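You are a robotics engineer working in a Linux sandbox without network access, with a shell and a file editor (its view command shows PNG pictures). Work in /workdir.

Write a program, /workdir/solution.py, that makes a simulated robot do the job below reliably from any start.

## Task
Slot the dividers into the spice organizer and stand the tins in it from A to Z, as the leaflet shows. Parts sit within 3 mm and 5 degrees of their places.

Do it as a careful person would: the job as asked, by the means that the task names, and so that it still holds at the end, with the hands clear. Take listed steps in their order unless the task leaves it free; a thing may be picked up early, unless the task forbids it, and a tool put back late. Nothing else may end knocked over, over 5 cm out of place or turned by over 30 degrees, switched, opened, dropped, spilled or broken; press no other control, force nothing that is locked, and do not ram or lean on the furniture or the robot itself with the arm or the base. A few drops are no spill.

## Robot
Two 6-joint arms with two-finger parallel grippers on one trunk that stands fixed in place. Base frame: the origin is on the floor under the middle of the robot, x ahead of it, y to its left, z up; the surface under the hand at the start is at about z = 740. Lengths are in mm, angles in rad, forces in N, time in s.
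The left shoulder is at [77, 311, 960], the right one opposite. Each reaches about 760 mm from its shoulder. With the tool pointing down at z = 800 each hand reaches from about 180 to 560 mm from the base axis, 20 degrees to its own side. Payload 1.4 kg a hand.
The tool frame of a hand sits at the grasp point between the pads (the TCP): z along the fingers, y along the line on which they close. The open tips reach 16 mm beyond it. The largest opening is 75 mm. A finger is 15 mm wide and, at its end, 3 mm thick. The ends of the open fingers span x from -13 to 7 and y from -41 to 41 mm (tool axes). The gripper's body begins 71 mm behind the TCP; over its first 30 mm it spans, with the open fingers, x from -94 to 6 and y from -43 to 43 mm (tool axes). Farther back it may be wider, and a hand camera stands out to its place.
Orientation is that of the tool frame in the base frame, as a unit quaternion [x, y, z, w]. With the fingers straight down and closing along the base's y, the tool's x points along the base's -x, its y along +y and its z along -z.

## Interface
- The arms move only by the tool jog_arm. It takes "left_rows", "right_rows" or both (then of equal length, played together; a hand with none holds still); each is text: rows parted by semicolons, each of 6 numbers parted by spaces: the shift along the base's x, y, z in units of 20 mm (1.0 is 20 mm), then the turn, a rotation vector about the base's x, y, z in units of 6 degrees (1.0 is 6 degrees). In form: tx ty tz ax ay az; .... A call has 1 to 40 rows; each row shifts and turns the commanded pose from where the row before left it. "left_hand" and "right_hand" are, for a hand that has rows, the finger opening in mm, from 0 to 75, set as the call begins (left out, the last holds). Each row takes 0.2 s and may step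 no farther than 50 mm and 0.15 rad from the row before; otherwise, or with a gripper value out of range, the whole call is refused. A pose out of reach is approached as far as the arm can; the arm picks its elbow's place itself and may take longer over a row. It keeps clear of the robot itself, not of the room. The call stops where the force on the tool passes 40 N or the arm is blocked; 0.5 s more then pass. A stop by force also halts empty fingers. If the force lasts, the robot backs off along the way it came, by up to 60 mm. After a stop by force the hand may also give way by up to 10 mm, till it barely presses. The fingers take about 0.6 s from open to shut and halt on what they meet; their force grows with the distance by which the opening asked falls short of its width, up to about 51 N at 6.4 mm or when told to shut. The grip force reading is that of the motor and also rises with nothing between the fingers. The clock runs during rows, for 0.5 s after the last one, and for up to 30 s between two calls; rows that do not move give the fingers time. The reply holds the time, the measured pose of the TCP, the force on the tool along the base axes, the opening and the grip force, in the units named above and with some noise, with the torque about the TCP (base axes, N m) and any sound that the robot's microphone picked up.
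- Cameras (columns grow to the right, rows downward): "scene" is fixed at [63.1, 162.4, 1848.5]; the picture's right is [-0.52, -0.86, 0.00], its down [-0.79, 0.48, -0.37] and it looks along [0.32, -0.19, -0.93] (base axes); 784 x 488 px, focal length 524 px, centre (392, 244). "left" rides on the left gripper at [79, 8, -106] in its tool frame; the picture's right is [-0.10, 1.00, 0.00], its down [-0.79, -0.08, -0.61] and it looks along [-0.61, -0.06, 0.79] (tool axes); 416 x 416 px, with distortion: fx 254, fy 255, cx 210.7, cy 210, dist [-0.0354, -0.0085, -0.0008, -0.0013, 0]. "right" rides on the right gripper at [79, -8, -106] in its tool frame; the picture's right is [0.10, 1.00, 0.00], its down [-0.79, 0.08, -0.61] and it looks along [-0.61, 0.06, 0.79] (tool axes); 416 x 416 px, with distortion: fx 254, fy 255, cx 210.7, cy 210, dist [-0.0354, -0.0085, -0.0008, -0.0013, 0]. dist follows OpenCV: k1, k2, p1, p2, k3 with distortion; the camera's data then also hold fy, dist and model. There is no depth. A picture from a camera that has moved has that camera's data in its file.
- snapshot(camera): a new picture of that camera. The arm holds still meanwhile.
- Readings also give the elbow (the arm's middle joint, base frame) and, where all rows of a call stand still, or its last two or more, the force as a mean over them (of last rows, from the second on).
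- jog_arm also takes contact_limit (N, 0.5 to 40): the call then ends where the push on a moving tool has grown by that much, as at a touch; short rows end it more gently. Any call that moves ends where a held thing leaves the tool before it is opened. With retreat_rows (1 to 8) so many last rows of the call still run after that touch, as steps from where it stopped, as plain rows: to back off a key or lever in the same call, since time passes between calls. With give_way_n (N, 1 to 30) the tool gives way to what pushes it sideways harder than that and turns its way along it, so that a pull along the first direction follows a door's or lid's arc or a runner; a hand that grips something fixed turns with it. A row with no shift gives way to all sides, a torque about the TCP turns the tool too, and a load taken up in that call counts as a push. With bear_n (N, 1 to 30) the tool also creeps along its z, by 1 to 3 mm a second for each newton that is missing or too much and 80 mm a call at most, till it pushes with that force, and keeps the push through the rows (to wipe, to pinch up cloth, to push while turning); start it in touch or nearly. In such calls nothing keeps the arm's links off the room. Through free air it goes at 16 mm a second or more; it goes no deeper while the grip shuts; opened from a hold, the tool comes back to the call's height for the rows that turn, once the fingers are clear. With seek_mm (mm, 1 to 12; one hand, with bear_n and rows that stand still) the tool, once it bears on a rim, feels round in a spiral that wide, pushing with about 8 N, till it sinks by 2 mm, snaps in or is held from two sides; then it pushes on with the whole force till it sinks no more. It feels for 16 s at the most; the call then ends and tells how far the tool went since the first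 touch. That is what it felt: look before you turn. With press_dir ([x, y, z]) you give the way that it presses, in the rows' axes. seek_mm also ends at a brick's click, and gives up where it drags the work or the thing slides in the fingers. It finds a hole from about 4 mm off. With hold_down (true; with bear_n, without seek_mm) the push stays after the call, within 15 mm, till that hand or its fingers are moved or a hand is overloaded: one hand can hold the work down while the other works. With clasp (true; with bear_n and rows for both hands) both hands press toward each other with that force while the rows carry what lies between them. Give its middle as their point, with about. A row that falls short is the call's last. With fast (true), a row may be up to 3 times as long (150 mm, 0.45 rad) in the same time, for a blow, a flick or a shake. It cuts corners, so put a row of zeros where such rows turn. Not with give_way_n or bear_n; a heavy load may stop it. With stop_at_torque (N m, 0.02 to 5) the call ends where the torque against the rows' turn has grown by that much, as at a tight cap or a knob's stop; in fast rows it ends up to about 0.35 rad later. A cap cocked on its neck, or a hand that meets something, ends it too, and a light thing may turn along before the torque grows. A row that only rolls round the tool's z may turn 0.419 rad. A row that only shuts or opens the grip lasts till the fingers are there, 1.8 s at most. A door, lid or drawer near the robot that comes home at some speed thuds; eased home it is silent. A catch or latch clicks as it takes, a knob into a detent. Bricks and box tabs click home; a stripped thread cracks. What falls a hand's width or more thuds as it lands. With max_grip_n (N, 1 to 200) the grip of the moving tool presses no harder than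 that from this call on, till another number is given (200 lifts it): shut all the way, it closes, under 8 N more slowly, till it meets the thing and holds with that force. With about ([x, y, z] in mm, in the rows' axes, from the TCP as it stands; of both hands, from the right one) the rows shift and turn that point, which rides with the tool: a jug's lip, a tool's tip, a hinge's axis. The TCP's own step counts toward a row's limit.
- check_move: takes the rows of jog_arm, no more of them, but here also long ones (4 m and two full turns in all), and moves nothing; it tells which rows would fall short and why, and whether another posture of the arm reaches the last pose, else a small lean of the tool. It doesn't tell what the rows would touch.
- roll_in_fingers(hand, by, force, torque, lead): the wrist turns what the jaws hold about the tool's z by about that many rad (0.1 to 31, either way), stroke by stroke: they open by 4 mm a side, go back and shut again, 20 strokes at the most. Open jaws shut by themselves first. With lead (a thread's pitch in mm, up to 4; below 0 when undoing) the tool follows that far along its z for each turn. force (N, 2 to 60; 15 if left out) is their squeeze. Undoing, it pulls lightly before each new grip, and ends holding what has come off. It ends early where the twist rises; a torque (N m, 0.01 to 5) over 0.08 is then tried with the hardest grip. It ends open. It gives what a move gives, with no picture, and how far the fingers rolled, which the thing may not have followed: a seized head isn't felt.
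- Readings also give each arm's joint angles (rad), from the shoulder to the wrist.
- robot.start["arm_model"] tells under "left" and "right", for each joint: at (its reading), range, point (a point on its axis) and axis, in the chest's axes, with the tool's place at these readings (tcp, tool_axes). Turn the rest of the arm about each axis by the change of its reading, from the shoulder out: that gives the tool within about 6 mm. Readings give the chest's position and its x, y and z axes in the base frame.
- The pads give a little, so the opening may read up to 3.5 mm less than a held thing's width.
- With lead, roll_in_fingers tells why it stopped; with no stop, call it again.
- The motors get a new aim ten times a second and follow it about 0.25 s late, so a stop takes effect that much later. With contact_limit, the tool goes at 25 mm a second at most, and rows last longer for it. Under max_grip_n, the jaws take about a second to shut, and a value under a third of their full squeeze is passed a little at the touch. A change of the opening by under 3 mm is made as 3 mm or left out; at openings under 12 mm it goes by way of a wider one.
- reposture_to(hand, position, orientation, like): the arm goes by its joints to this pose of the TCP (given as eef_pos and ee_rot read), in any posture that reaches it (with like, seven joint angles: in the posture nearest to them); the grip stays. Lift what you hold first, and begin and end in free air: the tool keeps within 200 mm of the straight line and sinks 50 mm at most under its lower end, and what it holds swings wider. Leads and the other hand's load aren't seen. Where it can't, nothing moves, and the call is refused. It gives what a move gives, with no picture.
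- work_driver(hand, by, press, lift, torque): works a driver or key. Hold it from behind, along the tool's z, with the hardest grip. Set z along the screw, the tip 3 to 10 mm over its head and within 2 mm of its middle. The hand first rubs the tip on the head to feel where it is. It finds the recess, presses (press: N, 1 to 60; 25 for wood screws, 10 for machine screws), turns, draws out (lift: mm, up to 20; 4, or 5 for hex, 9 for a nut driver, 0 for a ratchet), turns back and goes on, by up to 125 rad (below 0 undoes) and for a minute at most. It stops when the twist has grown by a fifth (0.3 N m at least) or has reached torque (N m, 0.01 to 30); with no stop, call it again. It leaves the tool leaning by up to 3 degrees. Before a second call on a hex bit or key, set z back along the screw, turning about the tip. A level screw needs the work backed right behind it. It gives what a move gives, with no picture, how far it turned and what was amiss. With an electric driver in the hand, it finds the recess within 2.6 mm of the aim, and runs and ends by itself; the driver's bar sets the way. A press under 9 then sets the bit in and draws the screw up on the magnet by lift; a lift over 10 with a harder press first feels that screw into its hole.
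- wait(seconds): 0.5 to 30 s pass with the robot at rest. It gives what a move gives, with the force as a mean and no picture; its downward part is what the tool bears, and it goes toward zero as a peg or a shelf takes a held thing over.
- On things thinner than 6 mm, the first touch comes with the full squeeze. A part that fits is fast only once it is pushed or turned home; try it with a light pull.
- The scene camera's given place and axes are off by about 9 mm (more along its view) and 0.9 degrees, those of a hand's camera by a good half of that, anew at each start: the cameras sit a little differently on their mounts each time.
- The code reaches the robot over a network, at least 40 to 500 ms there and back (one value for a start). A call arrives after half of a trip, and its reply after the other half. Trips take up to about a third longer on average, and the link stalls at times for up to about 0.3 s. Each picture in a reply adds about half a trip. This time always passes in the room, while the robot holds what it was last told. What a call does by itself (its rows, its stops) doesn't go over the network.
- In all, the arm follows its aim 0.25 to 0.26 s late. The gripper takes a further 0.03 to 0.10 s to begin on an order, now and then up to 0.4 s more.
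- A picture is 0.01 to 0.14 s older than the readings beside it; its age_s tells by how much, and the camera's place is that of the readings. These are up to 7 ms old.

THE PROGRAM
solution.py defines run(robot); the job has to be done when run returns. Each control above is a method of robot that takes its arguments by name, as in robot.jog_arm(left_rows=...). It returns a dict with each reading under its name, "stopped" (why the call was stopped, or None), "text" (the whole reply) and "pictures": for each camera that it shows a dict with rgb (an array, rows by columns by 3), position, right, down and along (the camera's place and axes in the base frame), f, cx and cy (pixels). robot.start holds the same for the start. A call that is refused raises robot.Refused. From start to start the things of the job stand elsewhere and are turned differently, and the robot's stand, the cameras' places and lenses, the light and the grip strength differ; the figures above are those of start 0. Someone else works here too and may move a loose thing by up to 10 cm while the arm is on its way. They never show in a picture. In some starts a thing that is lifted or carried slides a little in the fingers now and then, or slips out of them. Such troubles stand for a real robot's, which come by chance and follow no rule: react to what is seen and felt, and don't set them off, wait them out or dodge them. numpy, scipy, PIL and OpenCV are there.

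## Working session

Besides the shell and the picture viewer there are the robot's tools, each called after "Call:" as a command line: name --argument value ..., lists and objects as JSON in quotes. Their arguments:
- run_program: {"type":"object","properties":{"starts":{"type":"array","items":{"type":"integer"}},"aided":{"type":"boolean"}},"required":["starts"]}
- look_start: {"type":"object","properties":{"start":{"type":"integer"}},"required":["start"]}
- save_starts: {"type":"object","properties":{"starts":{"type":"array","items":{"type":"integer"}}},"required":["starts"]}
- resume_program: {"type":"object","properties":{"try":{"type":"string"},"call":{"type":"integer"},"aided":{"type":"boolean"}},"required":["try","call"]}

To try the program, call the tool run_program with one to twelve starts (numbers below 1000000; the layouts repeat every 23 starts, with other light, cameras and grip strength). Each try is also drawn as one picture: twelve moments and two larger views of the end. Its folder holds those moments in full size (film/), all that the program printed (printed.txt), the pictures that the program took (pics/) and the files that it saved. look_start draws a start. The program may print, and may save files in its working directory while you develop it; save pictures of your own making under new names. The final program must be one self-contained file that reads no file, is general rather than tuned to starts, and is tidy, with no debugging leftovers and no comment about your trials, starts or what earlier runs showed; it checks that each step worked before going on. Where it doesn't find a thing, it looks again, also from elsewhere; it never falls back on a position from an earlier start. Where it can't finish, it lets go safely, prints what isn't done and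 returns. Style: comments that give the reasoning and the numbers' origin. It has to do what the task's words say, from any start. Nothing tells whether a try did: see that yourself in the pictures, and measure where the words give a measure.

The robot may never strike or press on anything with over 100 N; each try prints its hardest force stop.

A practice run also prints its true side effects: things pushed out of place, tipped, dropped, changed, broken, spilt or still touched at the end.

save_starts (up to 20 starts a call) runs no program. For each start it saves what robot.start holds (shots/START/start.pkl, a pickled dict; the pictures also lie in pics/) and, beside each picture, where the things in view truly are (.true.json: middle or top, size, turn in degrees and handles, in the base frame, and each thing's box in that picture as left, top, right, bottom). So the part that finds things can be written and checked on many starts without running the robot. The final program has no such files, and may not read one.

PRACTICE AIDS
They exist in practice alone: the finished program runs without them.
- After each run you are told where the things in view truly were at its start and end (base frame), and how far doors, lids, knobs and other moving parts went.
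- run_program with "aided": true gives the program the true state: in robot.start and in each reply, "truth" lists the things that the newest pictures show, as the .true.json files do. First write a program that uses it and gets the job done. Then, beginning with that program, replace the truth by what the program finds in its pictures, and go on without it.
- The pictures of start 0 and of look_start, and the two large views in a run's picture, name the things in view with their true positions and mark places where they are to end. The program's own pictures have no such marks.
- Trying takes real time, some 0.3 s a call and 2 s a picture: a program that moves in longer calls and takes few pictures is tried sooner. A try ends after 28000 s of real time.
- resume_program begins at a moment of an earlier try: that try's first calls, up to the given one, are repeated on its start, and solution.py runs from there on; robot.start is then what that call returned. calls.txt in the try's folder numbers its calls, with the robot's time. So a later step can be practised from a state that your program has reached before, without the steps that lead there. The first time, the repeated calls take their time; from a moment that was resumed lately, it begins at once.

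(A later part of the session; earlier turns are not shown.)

Call:
run_program --starts '[35,36,37,38,39,40,41,42,43,44,45]' --aided true

```text
start 35: the program ran to its end; ended at 51 s after 33 calls; force stops 0; side effects: none; picture: runs/009_start35/film.png
truly, at the start (base frame, mm): spice organizer middle [388.0, -160.0, 764.0], turned 139.0 degrees; short divider middle [249.0, -430.0, 764.0], turned -90.0 degrees; short divider middle [285.0, -430.0, 764.0], turned -90.0 degrees; short divider middle [321.0, -430.0, 764.0], turned -90.0 degrees; short divider middle [357.0, -430.0, 764.0], turned -90.0 degrees; short divider middle [393.0, -430.0, 764.0], turned -90.0 degrees; long divider middle [391.0, -538.0, 764.0], turned 0.0 degrees; anise tin middle [491.0, 200.0, 779.0], turned -160.0 degrees; basil tin middle [391.0, 353.0, 775.0], turned -92.0 degrees; chili tin middle [464.0, -397.0, 779.0], turned -82.0 degrees; dill tin middle [385.0, 139.0, 779.0], turned 98.0 degrees; fennel tin middle [651.0, -372.0, 775.0], turned 145.0 degrees; ginger tin middle [290.0, 44.0, 775.0], turned 103.0 degrees; mace tin middle [670.0, 312.0, 775.0], turned 51.0 degrees; nutmeg tin middle [536.0, -472.0, 779.0], turned 29.0 degrees; oregano tin middle [555.0, 353.0, 775.0], turned -137.0 degrees
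truly, at the end (base frame, mm): spice organizer middle [388.0, -160.0, 764.0], turned 139.0 degrees; short divider middle [249.0, -430.0, 764.0], turned -90.0 degrees; short divider middle [285.0, -430.0, 764.0], turned -90.0 degrees; short divider middle [321.0, -430.0, 764.0], turned -90.0 degrees; short divider middle [357.0, -430.0, 764.0], turned -90.0 degrees; short divider middle [393.0, -430.0, 764.0], turned -90.0 degrees; long divider middle [391.0, -538.0, 764.0], turned 0.0 degrees; anise tin middle [491.0, 200.0, 779.0], turned -160.0 degrees; basil tin middle [391.0, 353.0, 775.0], turned -92.0 degrees; chili tin middle [464.0, -397.0, 779.0], turned -82.0 degrees; dill tin middle [385.0, 139.0, 779.0], turned 98.0 degrees; fennel tin middle [651.0, -372.0, 775.0], turned 145.0 degrees; ginger tin middle [290.0, 44.0, 775.0], turned 103.0 degrees; mace tin middle [670.0, 312.0, 775.0], turned 51.0 degrees; nutmeg tin middle [536.0, -472.0, 779.0], turned 29.0 degrees; oregano tin middle [555.0, 353.0, 775.0], turned -137.0 degrees

start 36: the program ran to its end; ended at 47 s after 33 calls; force stops 0; side effects: none; picture: runs/009_start36/film.png
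truly, at the start (base frame, mm): spice organizer middle [419.0, 40.0, 764.0], turned -88.0 degrees; short divider middle [278.0, -357.0, 764.0], turned -81.0 degrees; short divider middle [313.0, -351.0, 764.0], turned -81.0 degrees; short divider middle [349.0, -346.0, 764.0], turned -81.0 degrees; short divider middle [384.0, -340.0, 764.0], turned -81.0 degrees; short divider middle [420.0, -334.0, 764.0], turned -81.0 degrees; long divider middle [435.0, -441.0, 764.0], turned 9.0 degrees; anise tin middle [540.0, 274.0, 779.0], turned 5.0 degrees; basil tin middle [298.0, 21.0, 775.0], turned -165.0 degrees; chili tin middle [302.0, -144.0, 775.0], turned 146.0 degrees; dill tin middle [388.0, 364.0, 779.0], turned -67.0 degrees; fennel tin middle [593.0, -119.0, 775.0], turned 123.0 degrees; ginger tin middle [310.0, 377.0, 779.0], turned 76.0 degrees; mace tin middle [229.0, 24.0, 775.0], turned 147.0 degrees; nutmeg tin middle [582.0, -46.0, 775.0], turned 14.0 degrees; oregano tin middle [265.0, 169.0, 775.0], turned 126.0 degrees
truly, at the end (base frame, mm): spice organizer middle [419.0, 40.0, 764.0], turned -88.0 degrees; short divider middle [278.0, -357.0, 764.0], turned -81.0 degrees; short divider middle [313.0, -351.0, 764.0], turned -81.0 degrees; short divider middle [349.0, -346.0, 764.0], turned -81.0 degrees; short divider middle [384.0, -340.0, 764.0], turned -81.0 degrees; short divider middle [420.0, -334.0, 764.0], turned -81.0 degrees; long divider middle [435.0, -441.0, 764.0], turned 9.0 degrees; anise tin middle [540.0, 274.0, 779.0], turned 5.0 degrees; basil tin middle [298.0, 21.0, 775.0], turned -165.0 degrees; chili tin middle [302.0, -144.0, 775.0], turned 146.0 degrees; dill tin middle [388.0, 364.0, 779.0], turned -67.0 degrees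; fennel tin middle [593.0, -119.0, 775.0], turned 123.0 degrees; ginger tin middle [310.0, 377.0, 779.0], turned 76.0 degrees; mace tin middle [229.0, 24.0, 775.0], turned 147.0 degrees; nutmeg tin middle [582.0, -46.0, 775.0], turned 14.0 degrees; oregano tin middle [265.0, 169.0, 775.0], turned 126.0 degrees

start 37: the program ran to its end; ended at 51 s after 33 calls; force stops 0; side effects: none; picture: runs/009_start37/film.png
truly, at the start (base frame, mm): spice organizer middle [510.0, -19.0, 764.0], turned -91.0 degrees; short divider middle [353.0, -329.0, 764.0], turned -90.0 degrees; short divider middle [389.0, -329.0, 764.0], turned -90.0 degrees; short divider middle [425.0, -329.0, 764.0], turned -90.0 degrees; short divider middle [461.0, -329.0, 764.0], turned -90.0 degrees; short divider middle [497.0, -330.0, 764.0], turned -90.0 degrees; long divider middle [494.0, -438.0, 764.0], turned 0.0 degrees; anise tin middle [440.0, 226.0, 779.0], turned 20.0 degrees; basil tin middle [350.0, -35.0, 775.0], turned 82.0 degrees; chili tin middle [363.0, -108.0, 775.0], turned -123.0 degrees; dill tin middle [466.0, 334.0, 779.0], turned 29.0 degrees; fennel tin middle [811.0, -310.0, 775.0], turned 85.0 degrees; ginger tin middle [355.0, 110.0, 775.0], turned -129.0 degrees; mace tin middle [665.0, 33.0, 775.0], turned 177.0 degrees; nutmeg tin middle [397.0, -183.0, 775.0], turned -155.0 degrees; oregano tin middle [545.0, 363.0, 779.0], turned -153.0 degrees
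truly, at the end (base frame, mm): spice organizer middle [510.0, -19.0, 764.0], turned -91.0 degrees; short divider middle [353.0, -329.0, 764.0], turned -90.0 degrees; short divider middle [389.0, -329.0, 764.0], turned -90.0 degrees; short divider middle [425.0, -329.0, 764.0], turned -90.0 degrees; short divider middle [461.0, -329.0, 764.0], turned -90.0 degrees; short divider middle [497.0, -330.0, 764.0], turned -90.0 degrees; long divider middle [494.0, -438.0, 764.0], turned 0.0 degrees; anise tin middle [440.0, 226.0, 779.0], turned 20.0 degrees; basil tin middle [350.0, -35.0, 775.0], turned 82.0 degrees; chili tin middle [363.0, -108.0, 775.0], turned -123.0 degrees; dill tin middle [466.0, 334.0, 779.0], turned 29.0 degrees; fennel tin middle [811.0, -310.0, 775.0], turned 85.0 degrees; ginger tin middle [355.0, 110.0, 775.0], turned -129.0 degrees; mace tin middle [665.0, 33.0, 775.0], turned 177.0 degrees; nutmeg tin middle [397.0, -183.0, 775.0], turned -155.0 degrees; oregano tin middle [545.0, 363.0, 779.0], turned -153.0 degrees

start 38: the program ran to its end; ended at 54 s after 33 calls; force stops 0; side effects: none; picture: runs/009_start38/film.png
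truly, at the start (base frame, mm): spice organizer middle [472.0, -65.0, 764.0], turned 113.0 degrees; short divider middle [257.0, -373.0, 764.0], turned -93.0 degrees; short divider middle [293.0, -375.0, 764.0], turned -93.0 degrees; short divider middle [329.0, -377.0, 764.0], turned -93.0 degrees; short divider middle [365.0, -379.0, 764.0], turned -93.0 degrees; short divider middle [401.0, -380.0, 764.0], turned -93.0 degrees; long divider middle [394.0, -488.0, 764.0], turned -3.0 degrees; anise tin middle [338.0, 259.0, 779.0], turned 85.0 degrees; basil tin middle [289.0, -135.0, 775.0], turned -9.0 degrees; chili tin middle [446.0, -619.0, 775.0], turned 83.0 degrees; dill tin middle [454.0, 259.0, 779.0], turned 177.0 degrees; fennel tin middle [488.0, -337.0, 779.0], turned -15.0 degrees; ginger tin middle [346.0, 334.0, 779.0], turned -104.0 degrees; mace tin middle [423.0, 328.0, 779.0], turned 4.0 degrees; nutmeg tin middle [250.0, -210.0, 775.0], turned -177.0 degrees; oregano tin middle [259.0, 64.0, 775.0], turned -81.0 degrees
truly, at the end (base frame, mm): spice organizer middle [472.0, -65.0, 764.0], turned 113.0 degrees; short divider middle [257.0, -373.0, 764.0], turned -93.0 degrees; short divider middle [293.0, -375.0, 764.0], turned -93.0 degrees; short divider middle [329.0, -377.0, 764.0], turned -93.0 degrees; short divider middle [365.0, -379.0, 764.0], turned -93.0 degrees; short divider middle [401.0, -380.0, 764.0], turned -93.0 degrees; long divider middle [394.0, -488.0, 764.0], turned -3.0 degrees; anise tin middle [338.0, 259.0, 779.0], turned 85.0 degrees; basil tin middle [289.0, -135.0, 775.0], turned -9.0 degrees; chili tin middle [446.0, -619.0, 775.0], turned 83.0 degrees; dill tin middle [454.0, 259.0, 779.0], turned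 177.0 degrees; fennel tin middle [488.0, -337.0, 779.0], turned -15.0 degrees; ginger tin middle [346.0, 334.0, 779.0], turned -104.0 degrees; mace tin middle [423.0, 328.0, 779.0], turned 4.0 degrees; nutmeg tin middle [250.0, -210.0, 775.0], turned -177.0 degrees; oregano tin middle [259.0, 64.0, 775.0], turned -81.0 degrees

start 39: the program ran to its end; ended at 64 s after 33 calls; force stops 0; side effects: none; picture: runs/009_start39/film.png
truly, at the start (base frame, mm): spice organizer middle [454.0, -162.0, 764.0], turned -117.0 degrees; short divider middle [370.0, -440.0, 764.0], turned -90.0 degrees; short divider middle [406.0, -440.0, 764.0], turned -90.0 degrees; short divider middle [442.0, -440.0, 764.0], turned -90.0 degrees; short divider middle [478.0, -440.0, 764.0], turned -90.0 degrees; short divider middle [514.0, -440.0, 764.0], turned -90.0 degrees; long divider middle [512.0, -548.0, 764.0], turned 0.0 degrees; anise tin middle [721.0, 338.0, 775.0], turned 86.0 degrees; basil tin middle [425.0, 320.0, 775.0], turned -161.0 degrees; chili tin middle [667.0, -175.0, 775.0], turned 93.0 degrees; dill tin middle [468.0, 239.0, 779.0], turned -14.0 degrees; fennel tin middle [577.0, -480.0, 779.0], turned -9.0 degrees; ginger tin middle [361.0, 320.0, 775.0], turned 165.0 degrees; mace tin middle [545.0, 254.0, 779.0], turned -112.0 degrees; nutmeg tin middle [619.0, -662.0, 775.0], turned -111.0 degrees; oregano tin middle [492.0, 126.0, 779.0], turned -147.0 degrees
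truly, at the end (base frame, mm): spice organizer middle [454.0, -162.0, 764.0], turned -117.0 degrees; short divider middle [370.0, -440.0, 764.0], turned -90.0 degrees; short divider middle [406.0, -440.0, 764.0], turned -90.0 degrees; short divider middle [442.0, -440.0, 764.0], turned -90.0 degrees; short divider middle [478.0, -440.0, 764.0], turned -90.0 degrees; short divider middle [514.0, -440.0, 764.0], turned -90.0 degrees; long divider middle [512.0, -548.0, 764.0], turned 0.0 degrees; anise tin middle [721.0, 338.0, 775.0], turned 86.0 degrees; basil tin middle [425.0, 320.0, 775.0], turned -161.0 degrees; chili tin middle [667.0, -175.0, 775.0], turned 93.0 degrees; dill tin middle [468.0, 239.0, 779.0], turned -14.0 degrees; fennel tin middle [577.0, -480.0, 779.0], turned -9.0 degrees; ginger tin middle [361.0, 320.0, 775.0], turned 165.0 degrees; mace tin middle [545.0, 254.0, 779.0], turned -112.0 degrees; nutmeg tin middle [619.0, -662.0, 775.0], turned -111.0 degrees; oregano tin middle [492.0, 126.0, 779.0], turned -147.0 degrees

start 40: the program ran to its end; ended at 45 s after 33 calls; force stops 0; side effects: none; picture: runs/009_start40/film.png
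truly, at the start (base frame, mm): spice organizer middle [512.0, -150.0, 764.0], turned -90.0 degrees; short divider middle [371.0, -434.0, 764.0], turned -92.0 degrees; short divider middle [407.0, -435.0, 764.0], turned -92.0 degrees; short divider middle [443.0, -436.0, 764.0], turned -92.0 degrees; short divider middle [479.0, -437.0, 764.0], turned -92.0 degrees; short divider middle [515.0, -438.0, 764.0], turned -92.0 degrees; long divider middle [510.0, -546.0, 764.0], turned -2.0 degrees; anise tin middle [542.0, 371.0, 775.0], turned 6.0 degrees; basil tin middle [443.0, 272.0, 779.0], turned 147.0 degrees; chili tin middle [636.0, -707.0, 775.0], turned -76.0 degrees; dill tin middle [486.0, 160.0, 779.0], turned -21.0 degrees; fennel tin middle [633.0, -211.0, 775.0], turned -82.0 degrees; ginger tin middle [608.0, 386.0, 775.0], turned -133.0 degrees; mace tin middle [666.0, -8.0, 775.0], turned -115.0 degrees; nutmeg tin middle [653.0, -281.0, 775.0], turned -151.0 degrees; oregano tin middle [358.0, 0.0, 775.0], turned -157.0 degrees
truly, at the end (base frame, mm): spice organizer middle [512.0, -150.0, 764.0], turned -90.0 degrees; short divider middle [371.0, -434.0, 764.0], turned -92.0 degrees; short divider middle [407.0, -435.0, 764.0], turned -92.0 degrees; short divider middle [443.0, -436.0, 764.0], turned -92.0 degrees; short divider middle [479.0, -437.0, 764.0], turned -92.0 degrees; short divider middle [515.0, -438.0, 764.0], turned -92.0 degrees; long divider middle [510.0, -546.0, 764.0], turned -2.0 degrees; anise tin middle [542.0, 371.0, 775.0], turned 6.0 degrees; basil tin middle [443.0, 272.0, 779.0], turned 147.0 degrees; chili tin middle [636.0, -707.0, 775.0], turned -76.0 degrees; dill tin middle [486.0, 160.0, 779.0], turned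 -21.0 degrees; fennel tin middle [633.0, -211.0, 775.0], turned -82.0 degrees; ginger tin middle [608.0, 386.0, 775.0], turned -133.0 degrees; mace tin middle [666.0, -8.0, 775.0], turned -115.0 degrees; nutmeg tin middle [653.0, -281.0, 775.0], turned -151.0 degrees; oregano tin middle [358.0, 0.0, 775.0], turned -157.0 degrees

start 41: the program ran to its end; ended at 57 s after 33 calls; force stops 0; side effects: none; picture: runs/009_start41/film.png
truly, at the start (base frame, mm): spice organizer middle [466.0, -204.0, 764.0], turned 57.0 degrees; short divider middle [370.0, -490.0, 764.0], turned -90.0 degrees; short divider middle [406.0, -490.0, 764.0], turned -90.0 degrees; short divider middle [442.0, -490.0, 764.0], turned -90.0 degrees; short divider middle [478.0, -490.0, 764.0], turned -90.0 degrees; short divider middle [514.0, -490.0, 764.0], turned -90.0 degrees; long divider middle [512.0, -598.0, 764.0], turned 0.0 degrees; anise tin middle [580.0, 143.0, 779.0], turned -71.0 degrees; basil tin middle [530.0, 338.0, 775.0], turned 119.0 degrees; chili tin middle [487.0, -724.0, 775.0], turned -158.0 degrees; dill tin middle [487.0, 145.0, 779.0], turned -154.0 degrees; fennel tin middle [736.0, -451.0, 775.0], turned -118.0 degrees; ginger tin middle [454.0, 348.0, 775.0], turned -82.0 degrees; mace tin middle [439.0, 63.0, 779.0], turned 33.0 degrees; nutmeg tin middle [664.0, -176.0, 775.0], turned -29.0 degrees; oregano tin middle [362.0, 143.0, 779.0], turned 55.0 degrees
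truly, at the end (base frame, mm): spice organizer middle [466.0, -204.0, 764.0], turned 57.0 degrees; short divider middle [370.0, -490.0, 764.0], turned -90.0 degrees; short divider middle [406.0, -490.0, 764.0], turned -90.0 degrees; short divider middle [442.0, -490.0, 764.0], turned -90.0 degrees; short divider middle [478.0, -490.0, 764.0], turned -90.0 degrees; short divider middle [514.0, -490.0, 764.0], turned -90.0 degrees; long divider middle [512.0, -598.0, 764.0], turned 0.0 degrees; anise tin middle [580.0, 143.0, 779.0], turned -71.0 degrees; basil tin middle [530.0, 338.0, 775.0], turned 119.0 degrees; chili tin middle [487.0, -724.0, 775.0], turned -158.0 degrees; dill tin middle [487.0, 145.0, 779.0], turned -154.0 degrees; fennel tin middle [736.0, -451.0, 775.0], turned -118.0 degrees; ginger tin middle [454.0, 348.0, 775.0], turned -82.0 degrees; mace tin middle [439.0, 63.0, 779.0], turned 33.0 degrees; nutmeg tin middle [664.0, -176.0, 775.0], turned -29.0 degrees; oregano tin middle [362.0, 143.0, 779.0], turned 55.0 degrees

start 42: the program ran to its end; ended at 54 s after 33 calls; force stops 0; side effects: none; picture: runs/009_start42/film.png
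truly, at the start (base frame, mm): spice organizer middle [489.0, -52.0, 764.0], turned 88.0 degrees; short divider middle [370.0, -340.0, 764.0], turned -90.0 degrees; short divider middle [406.0, -340.0, 764.0], turned -90.0 degrees; short divider middle [442.0, -340.0, 764.0], turned -90.0 degrees; short divider middle [478.0, -340.0, 764.0], turned -90.0 degrees; short divider middle [514.0, -340.0, 764.0], turned -90.0 degrees; long divider middle [512.0, -448.0, 764.0], turned 0.0 degrees; anise tin middle [509.0, 225.0, 779.0], turned -151.0 degrees; basil tin middle [347.0, 35.0, 775.0], turned 135.0 degrees; chili tin middle [638.0, -163.0, 775.0], turned 54.0 degrees; dill tin middle [558.0, 331.0, 779.0], turned -94.0 degrees; fennel tin middle [610.0, -391.0, 779.0], turned 61.0 degrees; ginger tin middle [391.0, 328.0, 779.0], turned -50.0 degrees; mace tin middle [650.0, 107.0, 775.0], turned -1.0 degrees; nutmeg tin middle [686.0, -562.0, 775.0], turned -141.0 degrees; oregano tin middle [619.0, 225.0, 779.0], turned -134.0 degrees
truly, at the end (base frame, mm): spice organizer middle [489.0, -52.0, 764.0], turned 88.0 degrees; short divider middle [370.0, -340.0, 764.0], turned -90.0 degrees; short divider middle [406.0, -340.0, 764.0], turned -90.0 degrees; short divider middle [442.0, -340.0, 764.0], turned -90.0 degrees; short divider middle [478.0, -340.0, 764.0], turned -90.0 degrees; short divider middle [514.0, -340.0, 764.0], turned -90.0 degrees; long divider middle [512.0, -448.0, 764.0], turned 0.0 degrees; anise tin middle [509.0, 225.0, 779.0], turned -151.0 degrees; basil tin middle [347.0, 35.0, 775.0], turned 135.0 degrees; chili tin middle [638.0, -163.0, 775.0], turned 54.0 degrees; dill tin middle [558.0, 331.0, 779.0], turned -94.0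 degrees; fennel tin middle [610.0, -391.0, 779.0], turned 61.0 degrees; ginger tin middle [391.0, 328.0, 779.0], turned -50.0 degrees; mace tin middle [650.0, 107.0, 775.0], turned -1.0 degrees; nutmeg tin middle [686.0, -562.0, 775.0], turned -141.0 degrees; oregano tin middle [619.0, 225.0, 779.0], turned -134.0 degrees

start 43: the program ran to its end; ended at 53 s after 33 calls; force stops 0; side effects: none; picture: runs/009_start43/film.png
truly, at the start (base frame, mm): spice organizer middle [412.0, -190.0, 764.0], turned -90.0 degrees; short divider middle [270.0, -490.0, 764.0], turned -90.0 degrees; short divider middle [306.0, -490.0, 764.0], turned -90.0 degrees; short divider middle [342.0, -490.0, 764.0], turned -90.0 degrees; short divider middle [378.0, -490.0, 764.0], turned -90.0 degrees; short divider middle [414.0, -490.0, 764.0], turned -90.0 degrees; long divider middle [412.0, -598.0, 764.0], turned 0.0 degrees; anise tin middle [270.0, -17.0, 775.0], turned -1.0 degrees; basil tin middle [538.0, 88.0, 779.0], turned -11.0 degrees; chili tin middle [493.0, -465.0, 779.0], turned -41.0 degrees; dill tin middle [412.0, 140.0, 779.0], turned -67.0 degrees; fennel tin middle [277.0, -348.0, 775.0], turned 90.0 degrees; ginger tin middle [264.0, 157.0, 779.0], turned 94.0 degrees; mace tin middle [516.0, 310.0, 775.0], turned -92.0 degrees; nutmeg tin middle [370.0, -681.0, 775.0], turned -149.0 degrees; oregano tin middle [548.0, 218.0, 779.0], turned 63.0 degrees
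truly, at the end (base frame, mm): spice organizer middle [412.0, -190.0, 764.0], turned -90.0 degrees; short divider middle [270.0, -490.0, 764.0], turned -90.0 degrees; short divider middle [306.0, -490.0, 764.0], turned -90.0 degrees; short divider middle [342.0, -490.0, 764.0], turned -90.0 degrees; short divider middle [378.0, -490.0, 764.0], turned -90.0 degrees; short divider middle [414.0, -490.0, 764.0], turned -90.0 degrees; long divider middle [412.0, -598.0, 764.0], turned 0.0 degrees; anise tin middle [270.0, -17.0, 775.0], turned -1.0 degrees; basil tin middle [538.0, 88.0, 779.0], turned -11.0 degrees; chili tin middle [493.0, -465.0, 779.0], turned -41.0 degrees; dill tin middle [412.0, 140.0, 779.0], turned -67.0 degrees; fennel tin middle [277.0, -348.0, 775.0], turned 90.0 degrees; ginger tin middle [264.0, 157.0, 779.0], turned 94.0 degrees; mace tin middle [516.0, 310.0, 775.0], turned -92.0 degrees; nutmeg tin middle [370.0, -681.0, 775.0], turned -149.0 degrees; oregano tin middle [548.0, 218.0, 779.0], turned 63.0 degrees

start 44: the program ran to its end; ended at 58 s after 33 calls; force stops 0; side effects: none; picture: runs/009_start44/film.png
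truly, at the start (base frame, mm): spice organizer middle [500.0, -47.0, 764.0], turned -90.0 degrees; short divider middle [364.0, -334.0, 764.0], turned -90.0 degrees; short divider middle [400.0, -334.0, 764.0], turned -90.0 degrees; short divider middle [436.0, -333.0, 764.0], turned -90.0 degrees; short divider middle [472.0, -333.0, 764.0], turned -90.0 degrees; short divider middle [508.0, -333.0, 764.0], turned -90.0 degrees; long divider middle [506.0, -441.0, 764.0], turned 0.0 degrees; anise tin middle [618.0, 281.0, 779.0], turned 11.0 degrees; basil tin middle [660.0, 69.0, 775.0], turned 86.0 degrees; chili tin middle [633.0, -380.0, 779.0], turned -168.0 degrees; dill tin middle [476.0, 285.0, 779.0], turned 11.0 degrees; fennel tin middle [698.0, -167.0, 775.0], turned 7.0 degrees; ginger tin middle [357.0, 15.0, 775.0], turned -134.0 degrees; mace tin middle [372.0, 354.0, 779.0], turned 93.0 degrees; nutmeg tin middle [363.0, -103.0, 775.0], turned -52.0 degrees; oregano tin middle [334.0, 420.0, 775.0], turned 78.0 degrees
truly, at the end (base frame, mm): spice organizer middle [500.0, -47.0, 764.0], turned -90.0 degrees; short divider middle [364.0, -334.0, 764.0], turned -90.0 degrees; short divider middle [400.0, -334.0, 764.0], turned -90.0 degrees; short divider middle [436.0, -333.0, 764.0], turned -90.0 degrees; short divider middle [472.0, -333.0, 764.0], turned -90.0 degrees; short divider middle [508.0, -333.0, 764.0], turned -90.0 degrees; long divider middle [506.0, -441.0, 764.0], turned 0.0 degrees; anise tin middle [618.0, 281.0, 779.0], turned 11.0 degrees; basil tin middle [660.0, 69.0, 775.0], turned 86.0 degrees; chili tin middle [633.0, -380.0, 779.0], turned -168.0 degrees; dill tin middle [476.0, 285.0, 779.0], turned 11.0 degrees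; fennel tin middle [698.0, -167.0, 775.0], turned 7.0 degrees; ginger tin middle [357.0, 15.0, 775.0], turned -134.0 degrees; mace tin middle [372.0, 354.0, 779.0], turned 93.0 degrees; nutmeg tin middle [363.0, -103.0, 775.0], turned -52.0 degrees; oregano tin middle [334.0, 420.0, 775.0], turned 78.0 degrees

start 45: the program ran to its end; ended at 47 s after 33 calls; force stops 0; side effects: none; picture: runs/009_start45/film.png
truly, at the start (base frame, mm): spice organizer middle [477.0, -129.0, 764.0], turned -91.0 degrees; short divider middle [310.0, -446.0, 764.0], turned -87.0 degrees; short divider middle [346.0, -443.0, 764.0], turned -87.0 degrees; short divider middle [382.0, -441.0, 764.0], turned -87.0 degrees; short divider middle [418.0, -439.0, 764.0], turned -87.0 degrees; short divider middle [454.0, -437.0, 764.0], turned -87.0 degrees; long divider middle [458.0, -545.0, 764.0], turned 3.0 degrees; anise tin middle [606.0, 4.0, 775.0], turned 44.0 degrees; basil tin middle [324.0, -48.0, 775.0], turned -80.0 degrees; chili tin middle [528.0, -682.0, 775.0], turned 12.0 degrees; dill tin middle [495.0, 177.0, 779.0], turned -154.0 degrees; fennel tin middle [507.0, -384.0, 779.0], turned 121.0 degrees; ginger tin middle [388.0, 256.0, 779.0], turned -51.0 degrees; mace tin middle [313.0, -173.0, 775.0], turned -132.0 degrees; nutmeg tin middle [620.0, -288.0, 775.0], turned -44.0 degrees; oregano tin middle [409.0, 368.0, 775.0], turned -69.0 degrees
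truly, at the end (base frame, mm): spice organizer middle [477.0, -129.0, 764.0], turned -91.0 degrees; short divider middle [310.0, -446.0, 764.0], turned -87.0 degrees; short divider middle [346.0, -443.0, 764.0], turned -87.0 degrees; short divider middle [382.0, -441.0, 764.0], turned -87.0 degrees; short divider middle [418.0, -439.0, 764.0], turned -87.0 degrees; short divider middle [454.0, -437.0, 764.0], turned -87.0 degrees; long divider middle [458.0, -545.0, 764.0], turned 3.0 degrees; anise tin middle [606.0, 4.0, 775.0], turned 44.0 degrees; basil tin middle [324.0, -48.0, 775.0], turned -80.0 degrees; chili tin middle [528.0, -682.0, 775.0], turned 12.0 degrees; dill tin middle [495.0, 177.0, 779.0], turned -154.0 degrees; fennel tin middle [507.0, -384.0, 779.0], turned 121.0 degrees; ginger tin middle [388.0, 256.0, 779.0], turned -51.0 degrees; mace tin middle [313.0, -173.0, 775.0], turned -132.0 degrees; nutmeg tin middle [620.0, -288.0, 775.0], turned -44.0 degrees; oregano tin middle [409.0, 368.0, 775.0], turned -69.0 degrees
```

```bash
cd /workdir; cat > sv.py <<'E'
import pickle,glob,numpy as np
def survey(i):
    st,log=pickle.load(open(glob.glob(f'runs/00[89]_start{i}/log.pkl')[0],'rb'))
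    T={}
    for t in st['truth']+[t for e in log for t in e[3].get('truth',[])]: T[(t['name'],tuple(np.round(np.array(t['centre'])/8)) if 'short' in t['name'] else 0)]=t
    return st,[(e[1],e[3]['pictures'][e[1]],e[2]) for e in log if e[0]=='snap'],list(T.values())
E
python3 -c "
from sv import *
A={}
for i in range(23,46):
    st,ps,T=survey(i);A[i-23]=T
    tins=[t for t in T if t['name'].endswith(' tin')]
    r=[(t['name'][:3],int(min(np.hypot(t['centre'][0]-60,t['centre'][1]-s*300) for s in (1,-1))),[int(v) for v in t['centre'][:2]]) for t in tins]
    P=np.array([t['centre'][:2] for t in tins]);D=np.linalg.norm(P[:,None]-P,axis=2)+np.eye(len(P))*999
    print(i-23,len(tins),sorted(r,key=lambda a:-a[1])[:3],'mind',D.min().round(),P.min(0),P.max(0))
print({t['name']:(t['size'],t['centre'],t['yaw'],t['tilt'],t['foot_top_z']) for T in A.values() for t in T if 'tin' not in t['name'][-4:]})
pickle.dump(A,open('layouts.pkl','wb'))
"
```

```text
0 10 [('pep', 661, [721, 281]), ('ani', 651, [682, 105]), ('fen', 534, [564, -478])] mind 64.0 [ 312. -478.] [721. 397.]
1 10 [('mac', 690, [750, 296]), ('fen', 568, [617, -184]), ('ani', 559, [585, -107])] mind 83.0 [ 320. -627.] [750. 345.]
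2 11 [('tur', 634, [670, -126]), ('ore', 616, [630, -65]), ('fen', 613, [669, -230])] mind 73.0 [ 378. -591.] [670. 445.]
3 9 [('chi', 642, [691, -177]), ('ani', 607, [645, 465]), ('mac', 531, [591, 310])] mind 81.0 [ 358. -549.] [691. 465.]
4 9 [('fen', 587, [583, -567]), ('bas', 574, [595, -92]), ('nut', 565, [504, -651])] mind 115.0 [ 289. -651.] [595. 407.]
5 9 [('ani', 616, [667, 407]), ('gin', 491, [526, 455]), ('fen', 485, [532, -414])] mind 68.0 [ 294. -524.] [667. 455.]
6 10 [('pep', 528, [573, 426]), ('bas', 522, [516, -45]), ('chi', 448, [480, -143])] mind 98.0 [ 227. -604.] [573. 426.]
7 9 [('fen', 437, [475, -440]), ('gin', 390, [449, 332]), ('dil', 385, [428, 184])] mind 70.0 [ 235. -440.] [475. 332.]
8 10 [('pep', 624, [673, 418]), ('mac', 560, [589, -115]), ('fen', 532, [581, -192])] mind 72.0 [ 328. -592.] [673. 418.]
9 9 [('ore', 552, [562, 70]), ('nut', 489, [527, -447]), ('fen', 480, [533, -213])] mind 70.0 [ 269. -447.] [562. 418.]
10 11 [('chi', 584, [561, -601]), ('sum', 524, [584, 303]), ('ani', 479, [488, 84])] mind 89.0 [ 246. -601.] [584. 447.]
11 11 [('pep', 651, [711, 312]), ('bas', 575, [583, -61]), ('fen', 551, [540, -572])] mind 69.0 [ 260. -572.] [711. 312.]
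12 10 [('mac', 610, [670, 312]), ('fen', 595, [651, -372]), ('nut', 506, [536, -472])] mind 73.0 [ 290. -472.] [670. 353.]
13 10 [('nut', 580, [582, -46]), ('fen', 562, [593, -119]), ('ani', 480, [540, 274])] mind 69.0 [ 229. -144.] [593. 377.]
14 10 [('fen', 751, [811, -310]), ('mac', 661, [665, 33]), ('pep', 574, [607, 474])] mind 74.0 [ 350. -310.] [811. 474.]
15 9 [('chi', 500, [446, -619]), ('fen', 429, [488, -337]), ('dil', 396, [454, 259])] mind 75.0 [ 250. -619.] [488. 334.]
16 10 [('nut', 665, [619, -662]), ('ani', 662, [721, 338]), ('chi', 619, [667, -175])] mind 64.0 [ 361. -662.] [721. 338.]
17 9 [('chi', 705, [636, -707]), ('mac', 672, [666, -8]), ('nut', 593, [653, -281])] mind 68.0 [ 358. -707.] [666. 386.]
18 10 [('fen', 692, [736, -451]), ('nut', 616, [664, -176]), ('chi', 601, [487, -724])] mind 73.0 [ 362. -724.] [736. 348.]
19 10 [('nut', 678, [686, -562]), ('mac', 620, [650, 107]), ('chi', 594, [638, -163])] mind 76.0 [ 347. -562.] [686. 331.]
20 9 [('bas', 522, [538, 88]), ('ore', 494, [548, 218]), ('nut', 491, [370, -681])] mind 97.0 [ 264. -681.] [548. 310.]
21 10 [('fen', 651, [698, -167]), ('bas', 642, [660, 69]), ('chi', 578, [633, -380])] mind 76.0 [ 334. -380.] [698. 463.]
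22 9 [('ani', 621, [606, 4]), ('chi', 604, [528, -682]), ('nut', 560, [620, -288])] mind 114.0 [ 313. -682.] [620. 368.]
{'spice organizer': ([344.0, 124.0, 49.0], [477.0, -129.0, 764.0], -91.0, 0, [740.0, 789.0]), 'short divider': ([113.0, 5.0, 40.0], [454.0, -437.0, 764.0], -87.0, 0, [744.0, 784.0]), 'long divider': ([333.0, 5.0, 40.0], [458.0, -545.0, 764.0], 3.0, 0, [744.0, 784.0])}
```

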